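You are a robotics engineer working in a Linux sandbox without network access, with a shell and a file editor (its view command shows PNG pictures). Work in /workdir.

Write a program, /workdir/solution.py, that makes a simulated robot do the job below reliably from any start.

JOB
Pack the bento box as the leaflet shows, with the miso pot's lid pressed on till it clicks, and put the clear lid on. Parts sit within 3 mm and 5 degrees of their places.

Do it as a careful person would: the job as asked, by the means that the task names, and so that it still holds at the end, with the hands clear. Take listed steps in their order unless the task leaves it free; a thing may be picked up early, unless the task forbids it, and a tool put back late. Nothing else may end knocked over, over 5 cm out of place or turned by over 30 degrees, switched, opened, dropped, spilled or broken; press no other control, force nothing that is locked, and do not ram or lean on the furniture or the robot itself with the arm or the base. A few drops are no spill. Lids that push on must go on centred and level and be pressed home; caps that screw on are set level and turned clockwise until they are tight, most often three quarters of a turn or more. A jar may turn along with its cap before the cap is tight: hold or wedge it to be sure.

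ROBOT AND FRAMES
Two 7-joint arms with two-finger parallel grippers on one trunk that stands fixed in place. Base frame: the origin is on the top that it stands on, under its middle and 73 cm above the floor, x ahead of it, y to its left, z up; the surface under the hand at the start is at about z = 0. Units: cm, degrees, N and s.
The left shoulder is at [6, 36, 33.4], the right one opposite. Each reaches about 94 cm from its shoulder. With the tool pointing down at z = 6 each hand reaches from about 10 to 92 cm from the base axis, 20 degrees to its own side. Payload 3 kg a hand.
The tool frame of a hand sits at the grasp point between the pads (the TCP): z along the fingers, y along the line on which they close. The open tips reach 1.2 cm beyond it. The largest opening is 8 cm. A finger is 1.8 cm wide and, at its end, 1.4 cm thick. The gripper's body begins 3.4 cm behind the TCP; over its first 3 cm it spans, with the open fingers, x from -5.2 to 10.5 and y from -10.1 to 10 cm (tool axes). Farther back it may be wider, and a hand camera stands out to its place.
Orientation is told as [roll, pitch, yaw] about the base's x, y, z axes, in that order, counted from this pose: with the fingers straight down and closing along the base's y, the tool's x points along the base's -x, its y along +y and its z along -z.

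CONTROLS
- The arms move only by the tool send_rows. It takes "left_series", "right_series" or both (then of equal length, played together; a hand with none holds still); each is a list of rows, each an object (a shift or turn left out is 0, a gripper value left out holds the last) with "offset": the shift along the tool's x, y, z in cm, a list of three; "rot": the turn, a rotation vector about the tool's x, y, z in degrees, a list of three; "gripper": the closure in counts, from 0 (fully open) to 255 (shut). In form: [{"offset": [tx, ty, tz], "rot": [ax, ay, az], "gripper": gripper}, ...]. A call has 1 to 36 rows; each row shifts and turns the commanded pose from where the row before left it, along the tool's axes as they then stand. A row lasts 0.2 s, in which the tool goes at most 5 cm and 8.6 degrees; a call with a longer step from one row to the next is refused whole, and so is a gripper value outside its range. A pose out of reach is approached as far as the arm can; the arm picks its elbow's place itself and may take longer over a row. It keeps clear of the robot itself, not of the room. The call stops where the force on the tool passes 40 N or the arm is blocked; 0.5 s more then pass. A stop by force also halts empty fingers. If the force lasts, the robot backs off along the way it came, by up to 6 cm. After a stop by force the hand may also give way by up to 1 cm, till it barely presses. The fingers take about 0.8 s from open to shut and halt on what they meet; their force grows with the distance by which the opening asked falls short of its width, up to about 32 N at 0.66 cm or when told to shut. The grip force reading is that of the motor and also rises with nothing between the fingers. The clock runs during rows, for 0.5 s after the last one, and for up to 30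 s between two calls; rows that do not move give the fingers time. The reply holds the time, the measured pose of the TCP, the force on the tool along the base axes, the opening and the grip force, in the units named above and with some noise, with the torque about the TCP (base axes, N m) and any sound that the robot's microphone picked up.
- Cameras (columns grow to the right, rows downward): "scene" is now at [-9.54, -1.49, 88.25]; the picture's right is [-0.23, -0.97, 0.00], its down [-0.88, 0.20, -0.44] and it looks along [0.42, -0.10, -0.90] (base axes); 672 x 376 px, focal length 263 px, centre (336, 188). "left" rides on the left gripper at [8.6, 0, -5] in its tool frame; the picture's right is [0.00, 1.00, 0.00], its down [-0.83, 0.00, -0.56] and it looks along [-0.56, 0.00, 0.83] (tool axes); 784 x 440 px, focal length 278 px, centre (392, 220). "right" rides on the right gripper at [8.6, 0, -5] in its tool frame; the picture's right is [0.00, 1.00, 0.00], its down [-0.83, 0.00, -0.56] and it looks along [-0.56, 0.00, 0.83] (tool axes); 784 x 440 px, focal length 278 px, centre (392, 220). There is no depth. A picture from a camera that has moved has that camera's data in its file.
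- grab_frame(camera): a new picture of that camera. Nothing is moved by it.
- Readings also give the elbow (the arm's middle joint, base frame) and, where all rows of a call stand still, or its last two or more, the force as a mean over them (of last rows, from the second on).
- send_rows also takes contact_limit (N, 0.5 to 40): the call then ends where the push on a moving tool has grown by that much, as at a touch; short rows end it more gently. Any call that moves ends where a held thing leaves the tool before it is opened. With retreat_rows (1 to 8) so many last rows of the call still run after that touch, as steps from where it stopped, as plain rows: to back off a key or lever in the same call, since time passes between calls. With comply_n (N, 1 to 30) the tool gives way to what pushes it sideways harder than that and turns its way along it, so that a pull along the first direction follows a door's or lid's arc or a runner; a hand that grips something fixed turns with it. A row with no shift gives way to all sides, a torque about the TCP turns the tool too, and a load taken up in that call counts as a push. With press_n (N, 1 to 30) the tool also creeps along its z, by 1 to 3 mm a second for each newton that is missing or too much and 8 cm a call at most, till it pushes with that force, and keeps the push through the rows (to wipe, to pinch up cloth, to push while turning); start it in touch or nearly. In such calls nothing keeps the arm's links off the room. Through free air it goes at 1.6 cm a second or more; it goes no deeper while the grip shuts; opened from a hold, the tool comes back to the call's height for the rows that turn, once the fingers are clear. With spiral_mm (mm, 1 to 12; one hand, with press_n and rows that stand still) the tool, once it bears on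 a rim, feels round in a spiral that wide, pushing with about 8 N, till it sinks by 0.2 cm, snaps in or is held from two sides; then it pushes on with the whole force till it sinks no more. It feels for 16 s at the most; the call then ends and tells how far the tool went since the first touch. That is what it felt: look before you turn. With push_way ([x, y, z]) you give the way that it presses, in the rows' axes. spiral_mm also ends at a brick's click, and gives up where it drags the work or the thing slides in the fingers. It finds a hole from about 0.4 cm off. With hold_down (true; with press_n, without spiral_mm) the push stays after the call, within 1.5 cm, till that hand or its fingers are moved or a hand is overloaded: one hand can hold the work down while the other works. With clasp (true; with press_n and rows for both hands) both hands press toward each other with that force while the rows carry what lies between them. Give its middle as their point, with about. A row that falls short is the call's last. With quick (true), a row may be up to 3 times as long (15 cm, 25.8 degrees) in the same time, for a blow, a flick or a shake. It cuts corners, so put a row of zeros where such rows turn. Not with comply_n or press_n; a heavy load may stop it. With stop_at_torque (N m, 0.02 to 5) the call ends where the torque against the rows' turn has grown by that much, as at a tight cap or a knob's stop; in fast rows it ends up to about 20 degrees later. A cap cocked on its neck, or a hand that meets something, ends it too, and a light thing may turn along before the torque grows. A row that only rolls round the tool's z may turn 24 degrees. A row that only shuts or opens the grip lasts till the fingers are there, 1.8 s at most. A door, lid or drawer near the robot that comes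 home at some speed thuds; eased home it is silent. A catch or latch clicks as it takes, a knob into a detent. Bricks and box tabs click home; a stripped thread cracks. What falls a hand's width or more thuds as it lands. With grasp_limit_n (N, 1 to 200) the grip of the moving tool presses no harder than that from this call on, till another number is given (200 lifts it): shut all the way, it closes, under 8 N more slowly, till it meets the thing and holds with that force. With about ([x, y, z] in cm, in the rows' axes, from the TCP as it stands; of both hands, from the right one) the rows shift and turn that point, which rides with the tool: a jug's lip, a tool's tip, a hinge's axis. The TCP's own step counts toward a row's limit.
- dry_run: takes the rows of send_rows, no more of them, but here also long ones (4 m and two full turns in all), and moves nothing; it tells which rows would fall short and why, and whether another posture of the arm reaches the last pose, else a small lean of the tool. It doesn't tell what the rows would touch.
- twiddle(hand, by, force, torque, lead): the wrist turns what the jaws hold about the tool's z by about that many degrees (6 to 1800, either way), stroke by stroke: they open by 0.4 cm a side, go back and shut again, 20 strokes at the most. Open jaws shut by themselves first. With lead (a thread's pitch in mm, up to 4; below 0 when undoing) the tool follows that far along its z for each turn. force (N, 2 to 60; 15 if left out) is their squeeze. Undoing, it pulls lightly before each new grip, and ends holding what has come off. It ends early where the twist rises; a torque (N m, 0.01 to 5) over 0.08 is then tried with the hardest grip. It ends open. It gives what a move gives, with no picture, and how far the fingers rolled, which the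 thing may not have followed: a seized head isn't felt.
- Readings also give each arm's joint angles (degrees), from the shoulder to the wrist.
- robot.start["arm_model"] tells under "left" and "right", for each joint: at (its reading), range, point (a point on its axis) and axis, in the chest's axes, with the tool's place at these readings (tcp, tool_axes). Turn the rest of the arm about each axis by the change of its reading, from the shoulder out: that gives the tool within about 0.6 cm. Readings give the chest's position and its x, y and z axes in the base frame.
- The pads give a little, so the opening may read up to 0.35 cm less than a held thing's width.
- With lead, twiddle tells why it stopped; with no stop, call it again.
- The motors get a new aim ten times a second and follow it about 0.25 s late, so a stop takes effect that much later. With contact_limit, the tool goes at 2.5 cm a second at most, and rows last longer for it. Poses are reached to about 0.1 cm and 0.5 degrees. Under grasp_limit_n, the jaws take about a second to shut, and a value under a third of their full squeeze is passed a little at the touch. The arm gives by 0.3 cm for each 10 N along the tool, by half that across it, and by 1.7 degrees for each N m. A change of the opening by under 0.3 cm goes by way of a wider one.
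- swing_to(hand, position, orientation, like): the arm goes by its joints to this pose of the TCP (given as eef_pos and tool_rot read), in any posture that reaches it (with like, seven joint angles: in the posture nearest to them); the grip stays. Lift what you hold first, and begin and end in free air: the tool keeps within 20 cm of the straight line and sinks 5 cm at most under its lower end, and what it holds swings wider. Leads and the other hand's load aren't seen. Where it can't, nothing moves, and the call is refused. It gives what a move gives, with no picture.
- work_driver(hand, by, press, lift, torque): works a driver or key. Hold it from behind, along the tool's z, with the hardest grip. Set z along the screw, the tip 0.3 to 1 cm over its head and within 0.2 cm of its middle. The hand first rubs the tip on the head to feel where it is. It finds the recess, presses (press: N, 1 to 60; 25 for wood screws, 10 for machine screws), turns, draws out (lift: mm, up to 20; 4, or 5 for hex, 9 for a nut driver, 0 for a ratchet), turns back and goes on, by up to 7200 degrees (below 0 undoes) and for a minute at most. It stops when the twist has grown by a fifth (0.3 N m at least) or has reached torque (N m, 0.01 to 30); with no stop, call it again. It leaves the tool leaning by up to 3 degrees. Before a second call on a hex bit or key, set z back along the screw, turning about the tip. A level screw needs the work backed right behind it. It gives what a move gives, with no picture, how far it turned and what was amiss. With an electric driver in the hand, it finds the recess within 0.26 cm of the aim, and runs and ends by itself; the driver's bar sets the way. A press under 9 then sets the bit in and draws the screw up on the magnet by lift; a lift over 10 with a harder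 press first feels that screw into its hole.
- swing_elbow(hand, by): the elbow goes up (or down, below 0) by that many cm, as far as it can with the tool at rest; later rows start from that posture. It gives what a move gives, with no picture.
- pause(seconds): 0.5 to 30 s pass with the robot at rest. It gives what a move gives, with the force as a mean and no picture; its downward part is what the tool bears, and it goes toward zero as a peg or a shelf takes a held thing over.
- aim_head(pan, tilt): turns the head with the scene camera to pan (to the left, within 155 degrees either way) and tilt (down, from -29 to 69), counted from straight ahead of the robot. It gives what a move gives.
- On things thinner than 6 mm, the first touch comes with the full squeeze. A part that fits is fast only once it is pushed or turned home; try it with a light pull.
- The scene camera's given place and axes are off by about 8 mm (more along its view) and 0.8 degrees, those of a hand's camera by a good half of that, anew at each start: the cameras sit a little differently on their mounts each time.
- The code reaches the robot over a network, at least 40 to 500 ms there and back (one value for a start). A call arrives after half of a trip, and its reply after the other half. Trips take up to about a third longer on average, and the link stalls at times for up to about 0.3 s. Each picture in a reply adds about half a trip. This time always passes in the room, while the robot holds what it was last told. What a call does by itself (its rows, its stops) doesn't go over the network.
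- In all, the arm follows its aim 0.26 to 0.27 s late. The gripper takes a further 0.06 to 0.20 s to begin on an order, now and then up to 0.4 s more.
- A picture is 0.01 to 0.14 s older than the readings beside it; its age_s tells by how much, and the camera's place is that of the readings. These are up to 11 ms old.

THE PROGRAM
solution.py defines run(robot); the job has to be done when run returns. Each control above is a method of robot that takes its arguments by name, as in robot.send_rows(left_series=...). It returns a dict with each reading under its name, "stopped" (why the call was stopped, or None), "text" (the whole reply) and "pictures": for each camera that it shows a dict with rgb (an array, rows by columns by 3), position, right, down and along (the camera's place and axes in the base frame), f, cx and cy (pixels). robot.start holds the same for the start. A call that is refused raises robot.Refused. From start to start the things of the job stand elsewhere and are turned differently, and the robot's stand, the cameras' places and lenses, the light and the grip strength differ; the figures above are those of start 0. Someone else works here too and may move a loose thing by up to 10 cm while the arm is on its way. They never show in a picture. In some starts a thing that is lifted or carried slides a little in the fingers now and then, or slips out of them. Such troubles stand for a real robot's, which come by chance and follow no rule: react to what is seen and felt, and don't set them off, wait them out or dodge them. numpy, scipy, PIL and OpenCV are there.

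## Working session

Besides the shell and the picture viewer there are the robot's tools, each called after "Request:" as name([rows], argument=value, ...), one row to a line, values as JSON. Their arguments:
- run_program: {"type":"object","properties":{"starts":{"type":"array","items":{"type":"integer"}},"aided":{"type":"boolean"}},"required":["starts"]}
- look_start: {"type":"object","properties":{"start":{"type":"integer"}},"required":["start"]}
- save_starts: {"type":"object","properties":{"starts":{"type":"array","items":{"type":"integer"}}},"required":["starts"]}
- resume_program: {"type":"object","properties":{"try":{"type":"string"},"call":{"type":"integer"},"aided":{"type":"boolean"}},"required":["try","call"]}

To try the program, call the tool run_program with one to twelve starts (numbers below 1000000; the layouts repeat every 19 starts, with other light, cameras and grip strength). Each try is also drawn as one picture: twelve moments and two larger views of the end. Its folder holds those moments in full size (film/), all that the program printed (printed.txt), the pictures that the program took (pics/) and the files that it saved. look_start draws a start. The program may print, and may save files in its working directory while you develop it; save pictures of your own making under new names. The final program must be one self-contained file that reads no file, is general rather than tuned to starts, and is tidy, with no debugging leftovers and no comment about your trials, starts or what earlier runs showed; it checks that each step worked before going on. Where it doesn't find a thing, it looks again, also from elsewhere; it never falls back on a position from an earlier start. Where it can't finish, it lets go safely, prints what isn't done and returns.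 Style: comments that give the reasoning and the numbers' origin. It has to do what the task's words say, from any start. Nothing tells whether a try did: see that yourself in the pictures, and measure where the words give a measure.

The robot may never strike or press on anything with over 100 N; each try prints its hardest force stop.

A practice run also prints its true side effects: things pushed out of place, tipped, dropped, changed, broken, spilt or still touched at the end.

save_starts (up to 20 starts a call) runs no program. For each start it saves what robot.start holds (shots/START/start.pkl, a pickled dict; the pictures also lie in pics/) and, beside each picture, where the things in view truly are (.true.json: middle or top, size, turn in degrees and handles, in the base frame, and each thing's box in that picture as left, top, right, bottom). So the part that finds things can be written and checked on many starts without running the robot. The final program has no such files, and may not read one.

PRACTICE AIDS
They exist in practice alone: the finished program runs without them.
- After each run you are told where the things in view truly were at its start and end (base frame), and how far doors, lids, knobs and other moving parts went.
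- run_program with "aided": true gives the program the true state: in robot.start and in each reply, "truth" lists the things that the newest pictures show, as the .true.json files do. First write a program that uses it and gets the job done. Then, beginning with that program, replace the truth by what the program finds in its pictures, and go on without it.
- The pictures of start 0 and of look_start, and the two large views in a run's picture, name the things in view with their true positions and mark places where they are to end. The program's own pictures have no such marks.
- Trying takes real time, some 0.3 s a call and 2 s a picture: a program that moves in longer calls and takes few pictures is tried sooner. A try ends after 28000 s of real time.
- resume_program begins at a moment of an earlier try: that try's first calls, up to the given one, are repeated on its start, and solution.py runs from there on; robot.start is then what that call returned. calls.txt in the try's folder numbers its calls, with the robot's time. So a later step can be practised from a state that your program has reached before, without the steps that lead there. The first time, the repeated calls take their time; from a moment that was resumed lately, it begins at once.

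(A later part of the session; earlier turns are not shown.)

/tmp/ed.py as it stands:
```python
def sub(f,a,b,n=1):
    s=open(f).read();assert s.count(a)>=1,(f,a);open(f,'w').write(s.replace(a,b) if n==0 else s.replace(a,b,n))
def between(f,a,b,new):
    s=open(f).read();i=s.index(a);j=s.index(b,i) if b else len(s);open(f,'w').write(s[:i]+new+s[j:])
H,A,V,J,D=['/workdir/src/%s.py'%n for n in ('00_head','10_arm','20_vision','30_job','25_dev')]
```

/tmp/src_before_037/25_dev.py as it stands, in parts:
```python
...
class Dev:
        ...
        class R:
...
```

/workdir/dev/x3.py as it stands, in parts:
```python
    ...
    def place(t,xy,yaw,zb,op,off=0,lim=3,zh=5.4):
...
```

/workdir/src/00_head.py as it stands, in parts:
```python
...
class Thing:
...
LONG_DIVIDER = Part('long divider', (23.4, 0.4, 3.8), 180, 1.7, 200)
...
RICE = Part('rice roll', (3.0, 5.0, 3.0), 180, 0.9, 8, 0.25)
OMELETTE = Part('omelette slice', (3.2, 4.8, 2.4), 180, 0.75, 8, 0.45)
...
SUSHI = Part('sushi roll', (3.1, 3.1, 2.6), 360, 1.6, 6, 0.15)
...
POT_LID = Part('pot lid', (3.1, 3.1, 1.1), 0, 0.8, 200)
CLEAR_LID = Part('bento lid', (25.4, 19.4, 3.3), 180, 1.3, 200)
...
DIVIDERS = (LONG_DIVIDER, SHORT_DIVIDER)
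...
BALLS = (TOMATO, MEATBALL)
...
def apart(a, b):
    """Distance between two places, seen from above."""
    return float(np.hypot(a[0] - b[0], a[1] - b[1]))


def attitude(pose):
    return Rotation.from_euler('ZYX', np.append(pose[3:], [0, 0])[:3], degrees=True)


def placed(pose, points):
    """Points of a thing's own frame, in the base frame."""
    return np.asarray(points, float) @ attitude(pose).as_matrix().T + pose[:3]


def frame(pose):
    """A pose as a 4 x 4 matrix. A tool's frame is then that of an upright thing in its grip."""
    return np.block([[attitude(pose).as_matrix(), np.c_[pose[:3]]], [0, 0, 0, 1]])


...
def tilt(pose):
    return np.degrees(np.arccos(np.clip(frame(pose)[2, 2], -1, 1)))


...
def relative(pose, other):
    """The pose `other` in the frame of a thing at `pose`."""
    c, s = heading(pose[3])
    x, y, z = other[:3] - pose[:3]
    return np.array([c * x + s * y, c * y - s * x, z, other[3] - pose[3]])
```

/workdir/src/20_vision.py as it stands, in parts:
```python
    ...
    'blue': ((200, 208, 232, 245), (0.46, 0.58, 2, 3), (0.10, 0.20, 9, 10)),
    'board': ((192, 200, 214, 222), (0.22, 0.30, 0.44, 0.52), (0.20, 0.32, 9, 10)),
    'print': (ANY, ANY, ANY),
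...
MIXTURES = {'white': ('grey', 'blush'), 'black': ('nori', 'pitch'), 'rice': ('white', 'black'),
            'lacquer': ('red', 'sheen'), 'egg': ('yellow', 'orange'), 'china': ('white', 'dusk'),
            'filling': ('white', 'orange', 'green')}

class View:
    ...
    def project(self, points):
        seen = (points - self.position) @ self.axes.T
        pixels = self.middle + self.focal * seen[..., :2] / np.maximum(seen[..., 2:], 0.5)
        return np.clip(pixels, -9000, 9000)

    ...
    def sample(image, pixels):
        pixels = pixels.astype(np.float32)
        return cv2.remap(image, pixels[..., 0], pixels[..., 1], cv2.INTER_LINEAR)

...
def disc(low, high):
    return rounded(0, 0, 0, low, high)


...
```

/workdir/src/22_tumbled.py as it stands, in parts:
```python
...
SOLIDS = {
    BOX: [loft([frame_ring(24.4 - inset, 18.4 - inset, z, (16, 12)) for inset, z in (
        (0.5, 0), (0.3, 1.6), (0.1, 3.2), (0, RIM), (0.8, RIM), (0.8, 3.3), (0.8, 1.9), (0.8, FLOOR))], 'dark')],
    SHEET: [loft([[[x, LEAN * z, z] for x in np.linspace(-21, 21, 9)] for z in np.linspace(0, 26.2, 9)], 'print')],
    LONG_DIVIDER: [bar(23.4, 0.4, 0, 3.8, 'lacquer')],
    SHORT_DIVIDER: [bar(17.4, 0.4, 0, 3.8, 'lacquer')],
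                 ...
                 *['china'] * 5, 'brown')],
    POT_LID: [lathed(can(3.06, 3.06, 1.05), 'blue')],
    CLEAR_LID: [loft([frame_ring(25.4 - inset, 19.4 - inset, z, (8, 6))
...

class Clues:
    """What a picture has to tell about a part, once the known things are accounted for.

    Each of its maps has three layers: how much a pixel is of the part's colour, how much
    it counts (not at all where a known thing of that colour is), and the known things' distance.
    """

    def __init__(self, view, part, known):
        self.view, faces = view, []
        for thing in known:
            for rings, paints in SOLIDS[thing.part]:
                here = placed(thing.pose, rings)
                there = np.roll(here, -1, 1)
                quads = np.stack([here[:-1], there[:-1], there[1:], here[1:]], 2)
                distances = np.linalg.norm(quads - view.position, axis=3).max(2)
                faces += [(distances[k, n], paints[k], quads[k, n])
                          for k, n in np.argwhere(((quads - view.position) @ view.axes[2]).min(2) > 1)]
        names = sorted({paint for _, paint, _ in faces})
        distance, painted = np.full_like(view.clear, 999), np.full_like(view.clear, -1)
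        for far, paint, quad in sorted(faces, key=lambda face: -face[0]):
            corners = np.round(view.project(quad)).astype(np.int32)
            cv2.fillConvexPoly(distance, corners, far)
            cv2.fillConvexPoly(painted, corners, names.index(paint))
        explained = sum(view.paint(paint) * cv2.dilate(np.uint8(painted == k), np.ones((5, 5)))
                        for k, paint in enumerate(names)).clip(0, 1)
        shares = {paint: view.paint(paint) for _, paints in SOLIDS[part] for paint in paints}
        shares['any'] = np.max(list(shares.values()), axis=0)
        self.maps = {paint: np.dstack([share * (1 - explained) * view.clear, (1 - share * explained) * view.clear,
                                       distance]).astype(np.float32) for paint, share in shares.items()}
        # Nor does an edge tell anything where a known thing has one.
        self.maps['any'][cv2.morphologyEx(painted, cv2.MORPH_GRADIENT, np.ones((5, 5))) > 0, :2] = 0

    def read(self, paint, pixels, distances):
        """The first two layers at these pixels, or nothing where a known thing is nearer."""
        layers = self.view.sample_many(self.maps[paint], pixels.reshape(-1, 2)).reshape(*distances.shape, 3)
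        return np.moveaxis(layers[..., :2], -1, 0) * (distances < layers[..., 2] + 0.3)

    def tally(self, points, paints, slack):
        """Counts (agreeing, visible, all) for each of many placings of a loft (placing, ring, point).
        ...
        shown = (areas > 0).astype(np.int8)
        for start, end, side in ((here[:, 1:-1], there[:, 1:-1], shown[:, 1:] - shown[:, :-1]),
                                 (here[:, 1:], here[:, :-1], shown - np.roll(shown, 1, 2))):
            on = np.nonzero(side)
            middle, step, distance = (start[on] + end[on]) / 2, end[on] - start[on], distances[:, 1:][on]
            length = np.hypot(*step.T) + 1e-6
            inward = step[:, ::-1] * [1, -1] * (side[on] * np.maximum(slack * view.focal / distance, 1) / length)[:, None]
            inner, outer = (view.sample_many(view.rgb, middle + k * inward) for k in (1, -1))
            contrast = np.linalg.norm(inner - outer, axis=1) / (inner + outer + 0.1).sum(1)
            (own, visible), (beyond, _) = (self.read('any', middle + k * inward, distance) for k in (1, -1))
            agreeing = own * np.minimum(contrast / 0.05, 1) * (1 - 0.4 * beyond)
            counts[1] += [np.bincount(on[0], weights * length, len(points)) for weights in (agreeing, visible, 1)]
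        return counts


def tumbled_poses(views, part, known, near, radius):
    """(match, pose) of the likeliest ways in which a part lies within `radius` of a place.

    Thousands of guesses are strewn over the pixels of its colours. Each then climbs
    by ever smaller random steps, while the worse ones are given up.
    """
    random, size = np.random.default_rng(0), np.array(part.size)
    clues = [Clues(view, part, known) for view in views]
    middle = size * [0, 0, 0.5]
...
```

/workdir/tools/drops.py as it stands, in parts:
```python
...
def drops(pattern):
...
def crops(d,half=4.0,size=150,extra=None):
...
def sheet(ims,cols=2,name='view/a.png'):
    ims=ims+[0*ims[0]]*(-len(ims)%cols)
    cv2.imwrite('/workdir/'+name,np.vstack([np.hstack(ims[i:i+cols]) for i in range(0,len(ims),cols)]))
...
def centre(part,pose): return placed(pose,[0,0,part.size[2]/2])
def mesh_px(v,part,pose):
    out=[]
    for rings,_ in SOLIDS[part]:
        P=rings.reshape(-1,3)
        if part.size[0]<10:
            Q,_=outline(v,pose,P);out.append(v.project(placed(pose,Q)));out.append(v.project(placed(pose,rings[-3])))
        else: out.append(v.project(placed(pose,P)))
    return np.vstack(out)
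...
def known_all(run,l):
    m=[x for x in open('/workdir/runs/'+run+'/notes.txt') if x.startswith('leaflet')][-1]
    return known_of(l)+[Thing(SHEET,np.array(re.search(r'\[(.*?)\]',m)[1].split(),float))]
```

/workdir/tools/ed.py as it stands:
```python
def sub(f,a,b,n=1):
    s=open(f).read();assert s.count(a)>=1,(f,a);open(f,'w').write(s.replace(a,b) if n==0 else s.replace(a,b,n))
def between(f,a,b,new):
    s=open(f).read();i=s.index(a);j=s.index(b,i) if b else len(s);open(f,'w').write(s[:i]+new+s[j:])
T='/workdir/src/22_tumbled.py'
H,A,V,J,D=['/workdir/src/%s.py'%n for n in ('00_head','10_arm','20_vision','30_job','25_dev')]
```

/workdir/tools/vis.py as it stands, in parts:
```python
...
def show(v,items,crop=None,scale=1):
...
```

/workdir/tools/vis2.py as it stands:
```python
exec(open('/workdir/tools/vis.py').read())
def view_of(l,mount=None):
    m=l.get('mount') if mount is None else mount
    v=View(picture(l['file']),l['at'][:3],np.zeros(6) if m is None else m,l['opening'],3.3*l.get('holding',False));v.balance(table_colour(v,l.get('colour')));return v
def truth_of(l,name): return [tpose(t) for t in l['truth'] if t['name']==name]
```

```bash
cd /workdir; python3 - <<'E'
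exec(open('/workdir/tools/ed.py').read())
sub(V,'''    'board': ((192''','''    'violet': ((211, 216, 290, 300), (0.16, 0.28, 2, 3), (0.08, 0.16, 9, 10)),
    'board': ((192''')
sub(V,"""'china': ('white', 'dusk'),
            'filling': ('white', 'orange', 'green')}""","""'china': ('white', 'dusk'),
            'cobalt': ('blue', 'violet'), 'filling': ('white', 'orange', 'green')}""")
sub(T,"1.05), 'blue')","1.05), 'cobalt')")
sub(T,'''np.ones((5, 5))) > 0, :2] = 0
''','''np.ones((5, 5))) > 0, :2] = 0
        steps = cv2.morphologyEx(view.rgb, cv2.MORPH_GRADIENT, np.ones((5, 5)))
        self.maps['edge'] = self.maps['any'].copy()
        self.maps['edge'][..., 0] *= contrast(view.rgb, view.rgb - steps)
''')
sub(T,'''            contrast = np.linalg.norm(inner - outer, axis=1) / (inner + outer + 0.1).sum(1)
''','')
sub(T,"np.minimum(contrast / 0.05, 1)","contrast(inner, outer)")
sub(T,'''class Clues:''','''def contrast(a, b):
    """How plainly colours differ, from 0 to 1; a sixth in brightness is plain."""
    return np.minimum(np.linalg.norm(a - b, axis=-1) / (np.abs(a + b) + 0.1).sum(-1) / 0.05, 1)


class Clues:''')
s=open(T).read();i=s.index('def tumbled_poses')
s=s[:i]+'''def guesses(clues, part, near, radius, random):
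    """Attitudes and middles of a part, strewn over the pixels of its colours."""
    large, (length, _, height) = part.size[0] > 10, part.size
    spots = near[:2] + random.uniform(-1, 1, (400000, 2)) * (radius + length / 2)
    spots = np.c_[spots, random.uniform(0.2, 6.0 + 2 * large, len(spots))]
    seen = np.mean([clue.read('edge' if large else 'any', clue.view.project(spots), np.zeros(len(spots)))[0]
                    for clue in clues], axis=0) ** 4 + 1e-9
    spots = random.choice(spots, 12000 if large else 4000, p=seen / seen.sum())
    if not large:
        return Rotation.random(len(spots), random), spots
    # A long thing lies nearly level (a divider on any of its sides), and the spot is anywhere on its edges.
    angles = np.c_[random.uniform(-180, 180, len(spots)), random.normal(0, 8, (len(spots), 2))]
    angles[:, 2] += 90 * (part in DIVIDERS) * random.integers(0, 2, len(spots))
    turns, points = Rotation.from_euler('ZYX', angles, degrees=True), SOLIDS[part][0][0].reshape(-1, 3)
    edges = points[(points[:, 2] < 0.1) | (points[:, 2] > points[:, 2].max() - 0.1)]
    return turns, spots - turns.apply(random.choice(edges, len(spots)) - [0, 0, height / 2])


def best_pose(clues, part, near, radius):
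    """(match, pose) of the likeliest way in which a part lies within `radius` of a place.

    Thousands of guesses climb by ever smaller random steps, while the worse ones are given up.
    """
    random, size = np.random.default_rng(int(1000 * apart(near, clues[0].view.tcp))), np.array(part.size)
    middle = size * [0, 0, 0.5]

    def match(turns, places, slack):
        """The outline counts the more, the nearer the guesses have come. In doubt, a thing lies low."""
        scores = []
        for rings, paints in SOLIDS[part]:
            points = (rings - middle).reshape(-1, 3) @ turns.as_matrix().transpose(0, 2, 1) + places[:, None]
            counts = sum(clue.tally(points.reshape(-1, *rings.shape), paints, slack) for clue in clues)
            colour, edges = counts[:, 0] / np.maximum(counts[:, 1], 0.6 * counts[:, 2] + 1e-6)
            sunk = np.maximum(-0.15 - points[..., 2].min(1), 0)
            scores.append(edges + (0.2 + slack) * (colour - edges) - 0.3 * sunk - 0.03 * places[:, 2])
        return np.mean(scores, axis=0)
    turns, places = guesses(clues, part, near, radius, random)
    scores = np.concatenate([match(turns[k:k + 1000], places[k:k + 1000], 0.4) for k in range(0, len(places), 1000)])
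    # A turn about each axis is scaled to move the thing's far ends by as much as a shift does.
    # Along a divider only its ends tell, so the steps that way are longer.
    scale = np.r_[1 + 3 * (part in DIVIDERS), 1, 1, 2 / np.hypot(size[[1, 2, 0]], size[[2, 0, 1]])]
    for step, keep in zip(np.geomspace(0.7, 0.04, 36), np.geomspace(200, 6, 36).astype(int)):
        brood = 700 // keep + 2
        moves = random.normal(0, step * scale, (keep, brood, 6)) * (random.random((keep, brood, 6)) < 0.5)
        moves[:, 0] = 0
        moves, parents = moves.reshape(-1, 6), np.repeat(np.argsort(-scores)[:keep], brood)
        places = places[parents] + turns[parents].apply(moves[:, :3])
        turns = turns[parents] * Rotation.from_rotvec(moves[:, 3:])
        scores = match(turns, places, np.clip(step, 0.1, 0.4))
        fittest = scores.reshape(keep, brood).argmax(1) + brood * np.arange(keep)
        turns, places, scores = turns[fittest], places[fittest], scores[fittest]
    k = int(scores.argmax())
    return (scores[k] + 0.03 * places[k, 2],
            np.append(places[k] - turns[k].apply(middle), turns[k].as_euler('ZYX', degrees=True)))


def rolled(part, pose, angle, axis='x'):
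    """The pose after a turn about one of the thing's own axes through its middle."""
    middle = np.array([0, 0, part.size[2] / 2])
    turn = attitude(pose) * Rotation.from_euler(axis, angle, degrees=True)
    return np.append(placed(pose, middle) - turn.apply(middle), turn.as_euler('ZYX', degrees=True))


def find_slot(clues, part, pose):
    """A divider's pose set right by the slot in its middle, and how plainly that shows.

    The long divider has it in its upper half, the short one in its lower half.
    """
    shifts, plainness = np.arange(-8, 8, 0.05), 0
    for clue in clues:
        ray = attitude(pose).inv().apply(clue.view.position - pose[:3])
        grid = np.meshgrid([0.5, 0.8, 1.1, 1.4, 2.4, 2.7, 3.0, 3.3], shifts, indexing='ij')
        points = placed(pose, np.stack([grid[1], 0 * grid[0], grid[0]], -1))
        pixels = clue.view.project(points)
        visible = clue.read('lacquer', pixels, np.linalg.norm(points - clue.view.position, axis=2))[1]
        colours = clue.view.sample(clue.view.rgb, pixels).reshape(2, 4, -1, 3).mean(1)
        steps = (np.linalg.norm(colours - np.roll(colours, k, 1), axis=2) for k in (11, -11))
        notch = np.minimum(*steps) / (colours.sum(2).mean() + 0.1)
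        # Glare crosses both halves.
        plainness += (notch - notch[::-1]) * visible.min(0) * abs(ray[1]) / np.linalg.norm(ray)
    plainness = gaussian_filter1d(plainness, 3)
    upper, k = np.unravel_index(plainness.argmax(), plainness.shape)
    pose = np.append(placed(pose, [shifts[k], 0, 0]), pose[3:])
    return plainness.max(), rolled(part, pose, 180 * (upper != (part is LONG_DIVIDER)))


def is_marked(view, part, pose):
    """Whether the upper face shows dark lines: grains of rice, an omelette's spiral, a lid's hollow.

    These darken a tenth of it by 6 % or more; on a plain face it is under 3 %.
    """
    x, y = np.mgrid[-1.4:1.41:0.04, -1.4:1.41:0.04]
    face = placed(pose, np.stack([x, y, 0 * x + part.size[2]], -1))
    light = np.log(view.sample(view.rgb, view.project(face)).sum(2) + 0.01)
    lines = cv2.morphologyEx(light, cv2.MORPH_BLACKHAT, cv2.getStructuringElement(cv2.MORPH_ELLIPSE, (7, 7)))
    return np.percentile(lines[disc(0.8 * (part is not OMELETTE), 1.2)(x, y)], 90) > 0.04


def right_way_up(view, part, pose, expected):
    """Of the poses that have the same outline, the one that a view from above bears out."""
    if part in BALLS:
        return np.append(placed(pose, [0, 0, part.size[2] / 2]) - [0, 0, part.size[2] / 2], [-90, 0, 0])
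    if part is RICE:
        return min((rolled(part, pose, angle, 'y') for angle in (0, 90, 180, 270)), key=tilt)
    if part not in (OMELETTE, SUSHI, POT_LID):
        return pose
    up, down = sorted((pose, rolled(part, pose, 180)), key=tilt)
    if tilt(up) < 40:
        return up if is_marked(view, part, up) != (part is POT_LID) else down
    # On its side it hides both faces. If the guess is wrong, that shows once it has been stood up.
    return max(up, down, key=lambda each: frame(each)[:3, 2] @ frame(expected)[:3, 2])
'''
open(T,'w').write(s)
E
cat > /tmp/t1.py <<'E'
exec(open('/workdir/tools/drops.py').read())
D=drops(sys.argv[3] if len(sys.argv)>3 else '03[89]_*')
names=sys.argv[1].split(',');D=[d for d in D if any(n in d['name'] for n in names)]
D.sort(key=lambda d:d['name']);ims=[]
for d in D:
    part=PARTS[d['name']];views=[view_of(l) for l in d['round']];t0=time.time()
    K=known_all(d['run'],d['round'][0]);C=[Clues(v,part,K) for v in views]
    s,p=best_pose(C,part,views[0].position if d['truth'] is None else d['spot']+[.5,-.5,0],3);x=''
    if part in DIVIDERS: c0=centre(part,p);e,p=find_slot(C,part,p);x='slot %.3f moved %.2f'%(e,apart(c0,centre(part,p)))
    p=right_way_up(views[0],part,p,np.zeros(4));c=centre(part,p)
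    if d['truth'] is None: d['spot']=c
    print(d['run'][-2:],d['i'],d['name'][:8],'%.2f'%s,'err',c-d['spot'],'tilt %.0f'%tilt(p),d['truth'] and d['truth']['tilt'],x,flush=True)
    big=part.size[0]>10
    ims.append(crops(d,16 if big else 3.6,200 if big else 130,lambda v:mesh_px(v,part,p)))
if len(sys.argv)>2: sheet(ims,2 if big else 3,sys.argv[2])
E
python3 /tmp/t1.py divider,sushi,pot,bento,rice
```

```text
40 82 bento li 0.61 err [-0.06 -0.06 -0.1 ] tilt 14 14 
41 76 bento li 0.58 err [-0.    0.07 -0.18] tilt 15 16 
43 86 bento li 0.53 err [-0.    0.01 -0.22] tilt 12 12 
44 81 bento li 0.55 err [ 0.01  0.06 -0.15] tilt 0 0 
45 102 bento li 0.50 err [ 0.07  0.1  -0.21] tilt 5 4 
46 91 bento li 0.46 err [ 0.04 -0.1  -0.28] tilt 10 11 
47 78 bento li 0.68 err [-0.08 -0.02 -0.16] tilt 2 2 
48 110 bento li 0.54 err [-0.02  0.05 -0.17] tilt 4 4 
49 90 bento li 0.63 err [-0.07  0.06 -0.17] tilt 5 5 
43 72 long div 0.76 err [ 0.06 -0.04 -0.07] tilt 12 13 slot 0.521 moved 0.39
44 61 long div 0.82 err [ 0.02  0.12 -0.11] tilt 92 91 slot 0.629 moved 0.05
45 88 long div 0.62 err [ 0.06 -0.06 -0.37] tilt 10 14 slot 0.281 moved 4.83
46 77 long div 0.76 err [ 0.9  -8.41  0.45] tilt 176 4 slot 0.040 moved 7.99
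48 96 long div 0.57 err [-1.44 12.77 -3.46] tilt 178 15 slot 0.048 moved 5.85
42 92 miso pot 0.85 err [0.01 0.09 0.15] tilt 6 0 
44 53 miso pot 0.69 err [-0.03 -0.03  0.01] tilt 2 0 
45 74 miso pot 0.78 err [0.04 0.04 0.06] tilt 3 0 
46 64 miso pot 0.83 err [-0.06  0.02  0.09] tilt 2 0 
47 65 miso pot 0.81 err [ 0.13 -0.14  0.15] tilt 25 0 
49 77 miso pot 0.81 err [ 0.07 -0.14 -0.05] tilt 85 90 
40 75 pot lid 0.90 err [0. 0. 0.] tilt 88 None 
41 69 pot lid 0.91 err [0. 0. 0.] tilt 152 None 
42 98 pot lid 0.92 err [0. 0. 0.] tilt 19 None 
43 64 pot lid 0.92 err [0. 0. 0.] tilt 0 None 
45 80 pot lid 0.97 err [0. 0. 0.] tilt 171 None 
46 70 pot lid 0.95 err [0. 0. 0.] tilt 3 None 
47 71 pot lid 0.95 err [0. 0. 0.] tilt 160 None 
48 89 pot lid 0.92 err [0. 0. 0.] tilt 173 None 
49 83 pot lid 0.91 err [0. 0. 0.] tilt 149 None 
41 19 rice rol 0.73 err [-0.02 -0.12 -0.14] tilt 10 23 
42 20 rice rol 0.76 err [ 0.   -0.01  0.01] tilt 6 0 
45 16 rice rol 0.78 err [-0.17  0.04  0.  ] tilt 36 135 
45 22 rice rol 0.73 err [-0.   -0.    0.03] tilt 6 90 
45 34 rice rol 0.77 err [ 0.05  0.09 -0.01] tilt 7 180 
46 12 rice rol 0.78 err [ 0.05 -0.1   0.04] tilt 11 90 
47 19 rice rol 0.73 err [-0.    0.   -0.27] tilt 8 0 
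48 12 rice rol 0.84 err [-0.04 -0.   -0.04] tilt 10 0 
48 24 rice rol 0.65 err [-4.    5.85 -0.04] tilt 11 0 
48 30 rice rol 0.85 err [ 0.05 -0.02 -0.  ] tilt 35 135 
49 18 rice rol 0.75 err [-0.01 -0.09  0.  ] tilt 3 0 
49 24 rice rol 0.76 err [ 0.01  0.03 -0.04] tilt 2 90 
43 79 short di 0.83 err [-0.    0.07 -0.09] tilt 92 90 slot 0.657 moved 0.00
44 68 short di 0.83 err [-5.76  5.59  0.83] tilt 86 90 slot 0.663 moved 2.89
45 95 short di 0.94 err [-0.06  0.06 -0.07] tilt 129 127 slot 0.546 moved 0.05
46 84 short di 0.72 err [ 0.03 -0.   -0.12] tilt 2 0 slot 0.328 moved 0.05
48 103 short di 0.68 err [-0.04 -0.02 -0.14] tilt 90 88 slot 1.082 moved 0.05
40 59 sushi ro 0.86 err [-0.06 -0.07 -0.03] tilt 72 72 
41 61 sushi ro 0.83 err [-0.05 -0.04  0.04] tilt 3 0 
42 72 sushi ro 0.83 err [-0.03 -0.05  0.05] tilt 73 71 
43 44 sushi ro 0.82 err [ 0.01  0.04 -0.01] tilt 2 0 
43 50 sushi ro 0.78 err [ 0.17 -0.01  0.09] tilt 26 21 
46 49 sushi ro 0.87 err [ 0.   -0.01 -0.04] tilt 177 180 
48 81 sushi ro 0.72 err [ 0.16 -0.19  0.95] tilt 84 90 
49 59 sushi ro 0.83 err [ 0.05  0.02 -0.02] tilt 4 0 
49 65 sushi ro 0.87 err [ 3.71  3.71 -0.28] tilt 89 0 
```

```bash
cd /workdir; python3 - <<'E'
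exec(open('/workdir/tools/ed.py').read())
s=open(T).read();i=s.index('def guesses');j=s.index('def find_slot');k=s.index('def right_way_up')
mid=s[j:k].replace('np.arange(-8, 8, 0.05), 0','np.arange(-0.7, 0.7, 0.05 / part.size[0]) * part.size[0], 0')
s=s[:i]+'''def middle_of(part, pose):
    return placed(pose, [0, 0, part.size[2] / 2])


def about_middle(part, middle, turn):
    """The pose of a thing with its middle there and this attitude."""
    return np.append(middle - turn.apply([0, 0, part.size[2] / 2]), turn.as_euler('ZYX', degrees=True))


def rolled(part, pose, angle, axis='x'):
    return about_middle(part, middle_of(part, pose), attitude(pose) * Rotation.from_euler(axis, angle, degrees=True))


def guesses(clues, part, near, radius):
    """Attitudes and middles of a part, strewn over the pixels of its colours."""
    large, (length, _, height) = part.size[0] > 10, part.size
    spots = near[:2] + RANDOM.uniform(-1, 1, (400000, 2)) * (radius + length / 2)
    spots = np.c_[spots, RANDOM.uniform(0.2, 6.0 + 2 * large, len(spots))]
    seen = np.mean([clue.read('edge' if large else 'any', clue.view.project(spots), np.zeros(len(spots)))[0]
                    for clue in clues], axis=0) ** 4 + 1e-9
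    spots = RANDOM.choice(spots, 12000 if large else 4000, p=seen / seen.sum())
    if not large:
        return Rotation.random(len(spots), RANDOM), spots
    # A long thing lies nearly level (a divider on any of its sides), and the spot is anywhere on its edges.
    angles = np.c_[RANDOM.uniform(-180, 180, len(spots)), RANDOM.normal(0, 8, (len(spots), 2))]
    angles[:, 2] += 90 * (part in DIVIDERS) * RANDOM.integers(0, 2, len(spots))
    turns, points = Rotation.from_euler('ZYX', angles, degrees=True), SOLIDS[part][0][0].reshape(-1, 3)
    edges = points[(points[:, 2] < 0.1) | (points[:, 2] > points[:, 2].max() - 0.1)]
    return turns, spots - turns.apply(RANDOM.choice(edges, len(spots)) - [0, 0, height / 2])


def match(clues, part, turns, middles, slack):
    """How well each of many guesses agrees with the pictures: 1 at best.

    The outline counts the more, the nearer the guesses have come. In doubt, a thing lies low.
    """
    scores, turns = [], turns.as_matrix().transpose(0, 2, 1)
    for rings, paints in SOLIDS[part]:
        points = (rings.reshape(-1, 3) - [0, 0, part.size[2] / 2]) @ turns + middles[:, None]
        counts = sum(clue.tally(points.reshape(-1, *rings.shape), paints, slack) for clue in clues)
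        colour, edges = counts[:, 0] / np.maximum(counts[:, 1], 0.6 * counts[:, 2] + 1e-6)
        sunk = np.maximum(-0.15 - points[..., 2].min(1), 0)
        scores.append(edges + (0.2 + slack) * (colour - edges) - 0.3 * sunk)
    return np.mean(scores, axis=0) - 0.03 * (middles[:, 2] - 2)


def climb(clues, part, turns, middles, free=1):
    """(match, pose) of the best guess, after all have climbed by ever smaller random steps.

    `free` scales the steps along and about the thing's own axes. The worse guesses are given up on the way.
    """
    size = np.array(part.size)
    scores = np.concatenate([match(clues, part, turns[k:k + 1000], middles[k:k + 1000], 0.4)
                             for k in range(0, len(middles), 1000)])
    # A turn moves the thing's far ends by as much as a shift does.
    scale = np.r_[1, 1, 1, 2 / np.hypot(size[[1, 2, 0]], size[[2, 0, 1]])] * free
    for step, keep in zip(np.geomspace(0.7, 0.04, 36), np.geomspace(200, 6, 36).astype(int)):
        parents = np.argsort(-scores)[:keep]
        keep, brood = len(parents), 700 // keep + 2
        moves = RANDOM.normal(0, step * scale, (keep, brood, 6)) * (RANDOM.random((keep, brood, 6)) < 0.5)
        moves[:, 0] = 0
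        moves, parents = moves.reshape(-1, 6), np.repeat(parents, brood)
        middles = middles[parents] + turns[parents].apply(moves[:, :3])
        turns = turns[parents] * Rotation.from_rotvec(moves[:, 3:])
        scores = match(clues, part, turns, middles, np.clip(step, 0.1, 0.4))
        fittest = scores.reshape(keep, brood).argmax(1) + brood * np.arange(keep)
        turns, middles, scores = turns[fittest], middles[fittest], scores[fittest]
    best = int(scores.argmax())
    return scores[best], about_middle(part, middles[best], turns[best])


def refine(clues, part, pose, free):
    return climb(clues, part, Rotation.concatenate([attitude(pose)] * 3), np.tile(middle_of(part, pose), (3, 1)), free)


def best_pose(clues, part, near, radius):
    """(match, pose) of the likeliest way in which a part lies within `radius` of a place.

    Of the poses that have the same outline, it is the most upright; a divider's is the true one.
    """
    score, pose = climb(clues, part, *guesses(clues, part, near, radius))
    if part in DIVIDERS:
        score, pose = refine(clues, part, find_slot(clues, part, pose)[1], [0, 1, 1, 1, 1, 1])
        plainness, pose = find_slot(clues, part, pose)
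        # A true slot comes to 0.07 or more for each picture, chance to 0.015.
        return score * min(plainness / len(clues) / 0.05, 1), pose
    if part in BALLS:
        return score, about_middle(part, middle_of(part, pose), attitude([0, 0, 0, -90]))
    angles = (0, 90, 180, 270) if part is RICE else (0, 180) if part in MARKED else (0,)
    return score, min((rolled(part, pose, angle, 'y') for angle in angles), key=tilt)


'''+mid.rstrip()+'\n'
s=s.replace('''

def contrast(a, b):''','''# These look the same upside down but for the marks on one face: whether that is the upper one.
MARKED = {OMELETTE: True, SUSHI: True, POT_LID: False}
RANDOM = np.random.default_rng(0)


def contrast(a, b):''',1)
open(T,'w').write(s)
E
cat > /tmp/t1.py <<'E'
exec(open('/workdir/tools/drops.py').read())
D=drops(sys.argv[3] if len(sys.argv)>3 else '03[89]_*')
names=sys.argv[1].split(',');D=[d for d in D if any(n in d['name'] for n in names)]
D.sort(key=lambda d:d['name']);ims=[]
for d in D:
    part=PARTS[d['name']];views=[view_of(l) for l in d['round']];t0=time.time()
    K=known_all(d['run'],d['round'][0]);C=[Clues(v,part,K) for v in views]
    s,p=best_pose(C,part,views[0].position if d['truth'] is None else d['spot']+[.5,-.5,0],3);x='';c=centre(part,p)
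    if d['truth'] is None: d['spot']=c
    if tilt(p)<45 and part not in DIVIDERS:
        r=[refine(C,part,np.r_[c[:2],z,p[3]],[1,1,0,0,0,1]) for z in ((0.5,) if max(abs(relative(K[0].pose,np.r_[c,0])[:2])-[12,9])<0 and part is not CLEAR_LID else (0,0.8))]
        x='flat %.2f'%(max(a for a,_ in r)-s)
    elif part not in DIVIDERS: continue
    print(d['run'][-2:],d['i'],d['name'][:8],'%.2f'%s,'err',c-d['spot'],'tilt %.0f'%tilt(p),d['truth'] and (d['truth']['tilt'],d['truth']['foot_top_z'][0]),x,flush=True)
    big=part.size[0]>10
    ims.append(crops(d,16 if big else 3.6,200 if big else 130,lambda v:mesh_px(v,part,p)))
if len(sys.argv)>2: sheet(ims,2 if big else 3,sys.argv[2])
E
python3 /tmp/t1.py divider,sushi,pot,bento,rice,cup,omel,meat,tom | sed 's/err //;s/\[ /[/'
```

```text
40 82 bento li 0.53 [-0.06 -0.06 -0.1 ] tilt 14 (14, 0.0) flat -0.20
41 76 bento li 0.49 [-0.01  0.07 -0.19] tilt 15 (16, 0.0) flat -0.17
43 86 bento li 0.47 [0.    0.03 -0.24] tilt 11 (12, 0.0) flat -0.18
44 81 bento li 0.42 [0.02  0.06 -0.14] tilt 0 (0, 4.8) flat -0.25
45 102 bento li 0.38 [0.07  0.09 -0.23] tilt 4 (4, 3.4) flat -0.20
46 91 bento li 0.40 [0.03 -0.1  -0.27] tilt 10 (11, 0.0) flat -0.11
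47 78 bento li 0.57 [-0.08 -0.03 -0.17] tilt 2 (2, 3.7) flat -0.27
48 110 bento li 0.41 [-0.02  0.06 -0.16] tilt 4 (4, 3.6) flat -0.20
49 90 bento li 0.50 [-0.08  0.06 -0.18] tilt 5 (5, 3.6) flat -0.24
40 53 cherry t 0.86 [-0.04 -0.08 -0.06] tilt 0 (41, 2.3) flat -0.53
41 52 cherry t 0.75 [-0.07 -0.03 -0.01] tilt 0 (0, 4.3) flat -0.42
42 64 cherry t 0.84 [0.07 -0.01 -0.03] tilt 0 (77, -0.4) flat -0.07
44 38 cherry t 0.82 [0.07 -0.09  0.16] tilt 0 (0, 0.5) flat -0.03
45 64 cherry t 0.96 [0.03 -0.06 -0.02] tilt 0 (0, 0.0) flat -0.06
47 49 cherry t 0.96 [-0.08 -0.01  0.15] tilt 0 (140, 0.0) flat -0.43
48 70 cherry t 0.97 [0.06 -0.06  0.1 ] tilt 0 (103, -0.6) flat -0.08
49 53 cherry t 0.75 [-0.13  0.03  0.03] tilt 0 (96, 3.3) flat -0.44
41 40 green si 0.77 [0.    0.07 -0.04] tilt 12 (12, 4.0) flat -0.38
43 30 green si 0.94 [-0.01 -0.09  0.16] tilt 5 (0, 0.0) flat -0.03
48 54 green si 0.90 [0.04 -0.01  0.08] tilt 4 (0, 0.0) flat -0.01
49 39 green si 0.84 [-0.1  -0.11 -0.01] tilt 14 (17, 3.1) flat -0.43
43 72 long div 0.67 [0.04 -0.04 -0.07] tilt 12 (13, 0.5) 
44 61 long div 0.83 [0.02  0.12 -0.11] tilt 92 (91, 0.0) 
45 88 long div 0.05 [4.18 23.96 -5.  ] tilt 89 (14, 0.5) 
46 77 long div 0.29 [-17.02  -6.8   -1.92] tilt 70 (4, 0.0) 
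48 96 long div 0.29 [-11.88  17.16  -5.33] tilt 90 (15, 0.5) 
40 45 meatball 0.71 [0.08 -0.03 -0.09] tilt 0 (96, -0.7) flat -0.12
41 46 meatball 0.51 [0.15 -0.08 -0.03] tilt 0 (46, -0.4) flat -0.03
42 58 meatball 0.67 [0.01  0.07 -0.03] tilt 0 (65, -0.8) flat -0.11
43 36 meatball 0.44 [0.04  0.39 -0.4 ] tilt 0 (97, -0.4) flat -0.09
44 32 meatball 0.40 [0.02  0.29 -0.25] tilt 0 (96, -0.2) flat -0.10
46 42 meatball 0.61 [-0.02  0.04 -0.28] tilt 0 (0, 0.8) flat -0.10
47 43 meatball 0.71 [-0.05  0.05 -0.06] tilt 0 (42, 1.6) flat -0.25
48 62 meatball 0.77 [-0.17 -0.15  0.08] tilt 0 (66, -0.3) flat -0.13
49 45 meatball 0.48 [0.08  0.12 -0.04] tilt 0 (57, -0.7) flat -0.04
42 92 miso pot 0.85 [0.   0.09 0.14] tilt 6 (0, 0.5) flat -0.05
44 53 miso pot 0.71 [-0.03 -0.02  0.01] tilt 2 (0, 0.0) flat -0.01
45 74 miso pot 0.78 [0.04 0.04 0.06] tilt 3 (0, 0.5) flat -0.03
46 64 miso pot 0.84 [-0.07  0.03  0.1 ] tilt 2 (0, 0.0) flat -0.05
47 65 miso pot 0.81 [0.11 -0.15  0.14] tilt 22 (0, 0.5) flat -0.08
43 12 omelette 0.92 [0.05 -0.06 -0.08] tilt 1 (0, 0.0) flat -0.01
44 12 omelette 0.88 [-0.    0.05 -0.01] tilt 7 (180, 0.8) flat -0.04
44 18 omelette 0.86 [7.71 -1.58 -0.36] tilt 17 (180, 0.8) flat -0.20
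45 46 omelette 0.86 [0.06  0.03 -0.09] tilt 9 (0, 0.8) flat -0.07
48 42 omelette 0.81 [0.62 6.44 0.22] tilt 18 (90, 0.0) flat -0.09
43 24 orange s 0.93 [-0.02 -0.04  0.15] tilt 4 (0, 0.0) flat -0.02
45 52 orange s 0.87 [0.12 -0.01  0.15] tilt 1 (0, 0.0) flat -0.03
46 30 orange s 0.94 [-0.01  0.06  0.15] tilt 4 (0, 0.0) flat -0.03
41 69 pot lid 0.93 [0. 0. 0.] tilt 29 None flat -0.06
42 98 pot lid 0.95 [0. 0. 0.] tilt 20 None flat -0.05
43 64 pot lid 0.97 [0. 0. 0.] tilt 1 None flat -0.01
45 80 pot lid 0.99 [0. 0. 0.] tilt 9 None flat -0.09
46 70 pot lid 1.00 [0. 0. 0.] tilt 2 None flat -0.04
47 71 pot lid 0.97 [0. 0. 0.] tilt 19 None flat -0.11
48 89 pot lid 0.96 [0. 0. 0.] tilt 18 None flat -0.02
49 83 pot lid 0.91 [0. 0. 0.] tilt 31 None flat -0.53
41 19 rice rol 0.74 [-0.01 -0.15 -0.1 ] tilt 11 (23, -0.3) flat -0.05
42 20 rice rol 0.76 [-0.04 -0.01  0.  ] tilt 5 (0, 0.5) flat -0.02
45 16 rice rol 0.77 [-0.11  0.03 -0.02] tilt 42 (135, 0.0) flat -0.08
45 22 rice rol 0.74 [0.   0.01 0.04] tilt 6 (90, 0.0) flat -0.02
45 34 rice rol 0.79 [0.06 0.08 0.04] tilt 8 (180, 0.0) flat -0.02
46 12 rice rol 0.79 [0.04 -0.14  0.02] tilt 16 (90, 0.0) flat -0.01
47 19 rice rol 0.74 [0.   -0.   -0.27] tilt 8 (0, 0.5) flat -0.04
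48 12 rice rol 0.83 [-0.05 -0.01 -0.04] tilt 9 (0, 0.8) flat -0.10
48 24 rice rol 0.65 [-4.    5.76 -0.09] tilt 12 (0, 0.8) flat -0.03
48 30 rice rol 0.84 [0.05 -0.02 -0.01] tilt 35 (135, 0.0) flat -0.14
49 18 rice rol 0.76 [-0.01 -0.1   0.01] tilt 3 (0, 0.0) flat -0.02
49 24 rice rol 0.76 [0.01  0.03 -0.03] tilt 2 (90, 0.5) flat -0.01
43 79 short di 0.62 [-11.46   6.49   2.91] tilt 88 (90, 0.0) 
44 68 short di 0.80 [-5.74  5.57  0.89] tilt 85 (90, 0.0) 
45 95 short di 0.95 [-0.06  0.02 -0.08] tilt 129 (127, 0.0) 
46 84 short di 0.66 [0.03 -0.   -0.12] tilt 2 (0, 2.2) 
48 103 short di 0.71 [0.   -0.01 -0.16] tilt 90 (88, 0.5) 
41 61 sushi ro 0.84 [-0.04 -0.05  0.01] tilt 0 (0, 0.5) flat -0.00
43 44 sushi ro 0.82 [0.01  0.04 -0.02] tilt 1 (0, 0.5) flat -0.00
43 50 sushi ro 0.78 [0.12 -0.07  0.06] tilt 23 (21, -0.1) flat -0.12
46 49 sushi ro 0.87 [0.01 -0.02 -0.02] tilt 2 (180, 0.8) flat -0.01
49 59 sushi ro 0.84 [0.05 0.01 0.03] tilt 4 (0, 0.5) flat -0.01
```

```bash
cd /workdir; python3 - <<'E'
exec(open('/workdir/tools/ed.py').read())
sub(T,"edges + (0.2 + slack) * (colour - edges)","edges + CW(part, slack) * (colour - edges)")
sub(T,'''    return turns, spots - turns.apply(RANDOM.choice(edges, len(spots)) - [0, 0, height / 2])
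''','''    middles = spots - turns.apply(RANDOM.choice(edges, len(spots)) - [0, 0, height / 2])
    within = (np.hypot(*(middles[:, :2] - near[:2]).T) < radius) & (middles[:, 2] > 0)
    return turns[within], middles[within]
''')
sub(T,"12000 if large","NL if large")
E
cat > /tmp/t8.py <<'E'
exec(open('/workdir/tools/drops.py').read())
D=[d for d in drops('03[89]_*') if 'divider' in d['name'] and d['i'] not in (79,68)]
for d in D:
    part=PARTS[d['name']];views=[view_of(l) for l in d['round']]
    K=known_all(d['run'],d['round'][0]);d['C']=[Clues(v,part,K) for v in views[:]] if 0 else None
    C=[Clues(v,part,K) for v in views];o=[]
    for NL,CW in ((24000,lambda p,s:0.2+s),(24000,lambda p,s:0.2),(24000,lambda p,s:0.0)):
        t0=time.time();r=[]
        for k in range(3):
            s,p=best_pose(C,part,d['spot']+[3,-3,0],12);r.append('%.2f/%.1f'%(s,np.linalg.norm(centre(part,p)-d['spot'])))
        o.append(' '.join(r))
    print(d['run'][-2:],d['i'],' | '.join(o),'%.0fs'%((time.time()-t0)/3),flush=True)
E
python3 /tmp/t8.py
```

```text
43 72 0.67/0.1 0.67/0.1 0.67/0.1 | 0.64/0.1 0.64/0.1 0.64/0.1 | 0.57/0.1 0.57/0.1 0.57/0.1 4s
44 61 0.83/0.1 0.83/0.2 0.83/0.2 | 0.81/0.2 0.82/0.1 0.81/0.2 | 0.78/0.1 0.78/0.1 0.78/0.1 4s
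45 88 0.06/24.9 0.61/0.0 0.25/11.9 | 0.21/9.1 0.57/0.0 0.57/0.0 | 0.50/0.0 0.50/0.0 0.50/0.1 5s
45 95 0.96/0.1 0.96/0.1 0.94/0.1 | 0.95/0.1 0.95/0.1 0.95/0.1 | 0.93/0.1 0.93/0.1 0.93/0.1 4s
46 77 0.18/9.0 0.18/8.9 0.18/8.9 | 0.18/9.5 0.17/9.0 0.17/9.5 | 0.16/9.5 0.16/9.0 0.16/9.5 4s
46 84 0.66/0.1 0.66/0.1 0.66/0.1 | 0.64/0.1 0.64/0.1 0.64/0.1 | 0.60/0.1 0.60/0.1 0.60/0.1 5s
48 96 0.44/0.3 0.29/13.1 0.64/0.1 | 0.23/10.3 0.61/0.1 0.19/16.2 | 0.53/0.1 0.54/0.1 0.54/0.1 4s
48 103 0.71/0.1 0.71/0.2 0.71/0.2 | 0.67/0.2 0.67/0.2 0.67/0.1 | 0.58/0.2 0.58/0.2 0.58/0.1 4s
```

```bash
cd /workdir; python3 - <<'E'
exec(open('/workdir/tools/ed.py').read())
sub(T,"edges + CW(part, slack) * (colour - edges)","edges + (0.2 + slack) * (colour - edges) * (part not in DIVIDERS)")
sub(T,"NL if large","24000 if large")
sub(T,'''    The outline counts the more, the nearer the guesses have come. In doubt, a thing lies low.
''','''    The outline counts the more, the nearer the guesses have come; for a divider, which is
    as red as the box's floor, it alone counts. In doubt, a thing lies low.
''')
E
cat > /tmp/t9.py <<'E'
exec(open('/workdir/tools/drops.py').read())
d=[d for d in drops('03[89]_*') if d['run'][-2:]=='46' and d['i']==77][0]
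part=LONG_DIVIDER;views=[view_of(l) for l in d['round']];K=known_all(d['run'],d['round'][0]);C=[Clues(v,part,K) for v in views]
print(d['truth'])
s,p=climb(C,part,*guesses(C,part,d['spot'],12));print(s,p,middle_of(part,p));e,q=find_slot(C,part,p);print(e,q,middle_of(part,q))
t=about_middle(part,d['spot'],attitude(np.r_[0,0,0,d['truth']['yaw'],4,0]));s,t=refine(C,part,t,[0,1,1,1,1,1]);print(s,t,find_slot(C,part,t))
sheet([crops(d,16,380,lambda v:mesh_px(v,part,p)),crops(d,16,380,lambda v:mesh_px(v,part,t))],1)
E
python3 /tmp/t9.py
```

```text
{'name': 'long divider', 'centre': [38.8, -14.8, 2.6], 'size': [23.4, 0.4, 3.8], 'yaw': -85.0, 'tilt': 4, 'foot_top_z': [0.0, 5.3]}
0.6947444312475202 [ 39.01 -14.42   0.61  95.06   3.18  -2.63] [ 38.92 -14.32   2.51]
0.04735934594482267 [ 39.65 -23.6    4.92  95.06   3.18 177.37] [ 39.75 -23.7    3.03]
0.6839612329950508 [ 39.07 -14.91   0.66 -84.98  -3.3    2.83] (np.float64(0.048249976727825696), array([  39.68,  -24.08,    4.99,  -84.98,   -3.3 , -177.17]))
```

View /workdir/view/a.png

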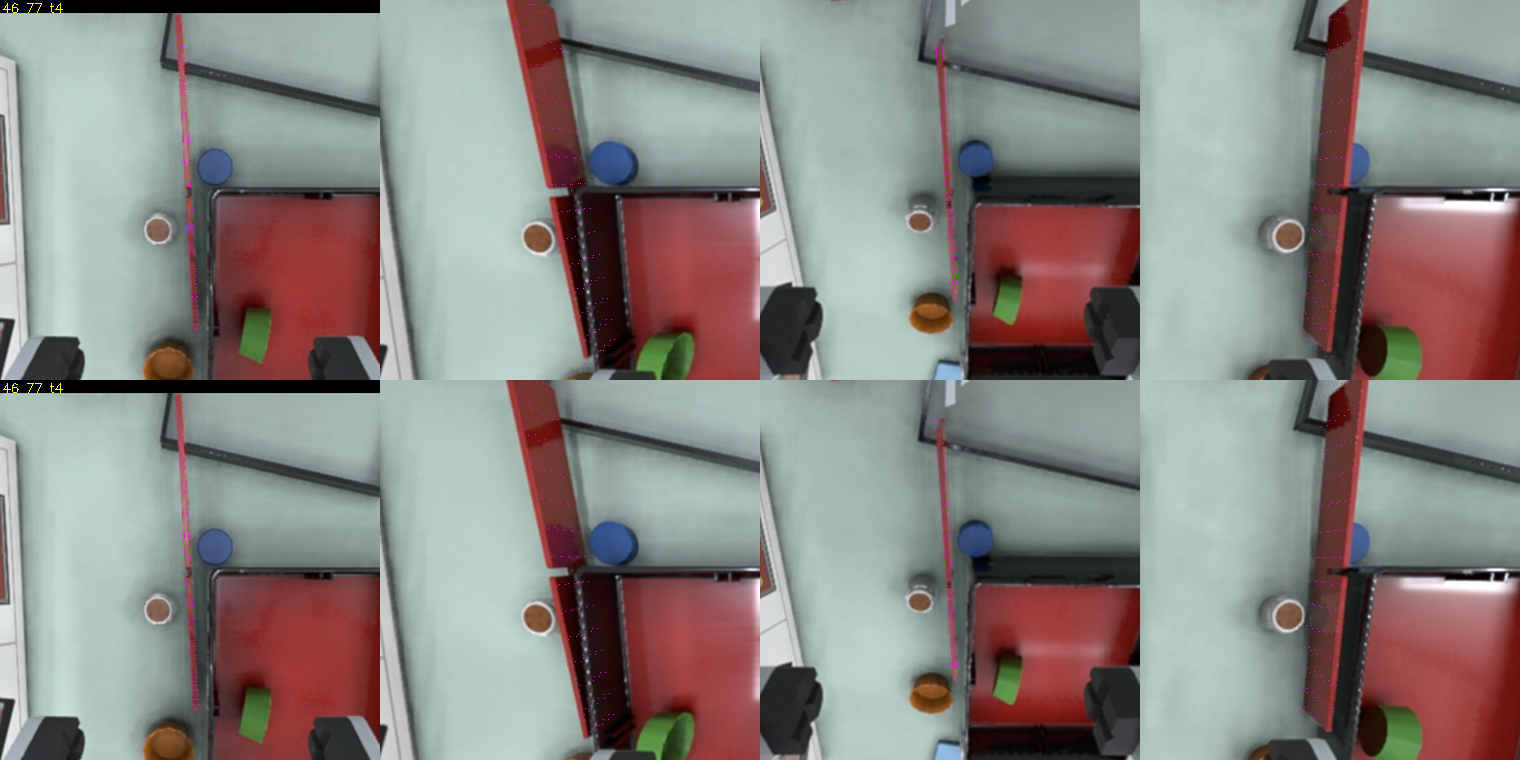

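```bash
cd /workdir; python3 - <<'E'
exec(open('/workdir/tools/ed.py').read())
between(T,'''    if part in DIVIDERS:
        score, pose = refine''','''    if part in BALLS:
        return score, about''','''    if part in DIVIDERS:
        slotted = by_slot(clues, part, pose)
        if slotted is not None:
            score, pose = refine(clues, part, slotted, [0, 1, 1, 1, 1, 1])
            slotted = by_slot(clues, part, pose)
        if slotted is not None:
            return score, slotted
        score *= 0.65
''')
sub(T,"(0, 180) if part in MARKED else","(0, 180) if part in (*MARKED, *DIVIDERS) else")
sub(T,"it is the most upright; a divider's is the true one.","it is the most upright, unless a divider's slot tells.")
sub(T,'''def find_slot(clues, part, pose):
    """A divider's pose set right by the slot in its middle, and how plainly that shows.
''','''def by_slot(clues, part, pose):
    """A divider's pose set right by the slot in its middle. None if that does not show.
''')
sub(T,'''        notch = np.minimum(*steps) / (colours.sum(2).mean() + 0.1)
        # Glare crosses both halves.
        plainness += (notch - notch[::-1]) * visible.min(0) * abs(ray[1]) / np.linalg.norm(ray)
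    plainness = gaussian_filter1d(plainness, 3)
''','''        notch = np.minimum(*steps) / (colours.sum(2).mean() + 0.1) * visible.reshape(2, 4, -1).mean(1)
        # Glare crosses both halves.
        plainness += (notch - notch[::-1]) * abs(ray[1]) / np.linalg.norm(ray) / len(clues)
    plainness = gaussian_filter1d(plainness, 3)
    # A slot comes to 0.07 or more, chance to 0.02.
    if plainness.max() < 0.04:
        return None
''')
sub(T,"    return plainness.max(), rolled(","    return rolled(")
E
sed -i 's/for NL,CW in .*/for _ in (0,):/' /tmp/t8.py; python3 /tmp/t8.py
cat > /tmp/t10.py <<'E'
exec(open('/workdir/tools/drops.py').read())
D=drops('03[89]_*');R={}
rng=np.random.default_rng(1)
for d in D:
    if PARTS[d['name']].size[0]>10 or rng.random()<0.45: continue
    l=d['round'][0];views=[view_of(x) for x in d['round']];K=known_all(d['run'],l)
    # only scenes in which all that is near is known: upright ones from the truth
    bad=[t for t in l['truth'] if t['tilt']>5 and t['name'] not in('meatball','cherry tomato') and apart(t['centre'],d['spot'])<13 and apart(t['centre'],d['spot'])>0.5]
    if bad: continue
    part=PARTS[d['name']];s,p=best_pose([Clues(v,part,K) for v in views],part,d['spot'],2);K.append(Thing(part,p))
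    for name in ('sushi roll','miso pot','rice roll','meatball','cherry tomato','orange side cup'):
        if rng.random()<0.4: continue
        q=PARTS[name];s,p=best_pose([Clues(v,q,K) for v in views],q,d['spot'],6);R.setdefault(name,[]).append((round(float(s),2),d['run'][-2:]+'_%d'%d['i']))
for k,v in R.items(): v.sort(reverse=True);print(k,len(v),v[:6],'median',v[len(v)//2][0])
E
python3 /tmp/t10.py
```

```text
43 72 0.57/0.1 0.57/0.1 0.57/0.1 4s
44 61 0.78/0.1 0.78/0.2 0.78/0.2 4s
45 88 0.50/0.1 0.50/0.1 0.50/0.0 4s
45 95 0.93/0.1 0.93/0.1 0.91/0.1 4s
46 77 0.68/0.2 0.68/0.2 0.68/0.2 3s
46 84 0.60/0.1 0.60/0.1 0.60/0.1 4s
48 96 0.53/0.1 0.29/7.3 0.54/0.1 4s
48 103 0.58/0.1 0.58/0.2 0.58/0.1 3s
sushi roll 10 [(0.47, '43_36'), (0.38, '49_18'), (0.36, '49_24'), (0.35, '48_30'), (0.34, '47_65'), (0.34, '42_36')] median 0.34
rice roll 10 [(0.38, '49_24'), (0.36, '48_30'), (0.28, '47_65'), (0.25, '42_20'), (0.24, '40_25'), (0.21, '45_22')] median 0.21
cherry tomato 12 [(0.4, '47_65'), (0.37, '43_44'), (0.33, '43_36'), (0.33, '41_34'), (0.32, '49_18'), (0.23, '42_36')] median 0.23
orange side cup 13 [(0.19, '47_65'), (0.11, '43_36'), (0.07, '49_24'), (0.06, '42_36'), (0.05, '42_20'), (0.04, '48_30')] median 0.04
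miso pot 13 [(0.25, '47_65'), (0.22, '40_59'), (0.2, '49_18'), (0.2, '46_70'), (0.2, '42_36'), (0.16, '42_20')] median 0.15
meatball 9 [(0.18, '43_44'), (0.18, '41_34'), (0.11, '48_30'), (0.1, '47_65'), (0.09, '42_36'), (0.07, '40_59')] median 0.09
```

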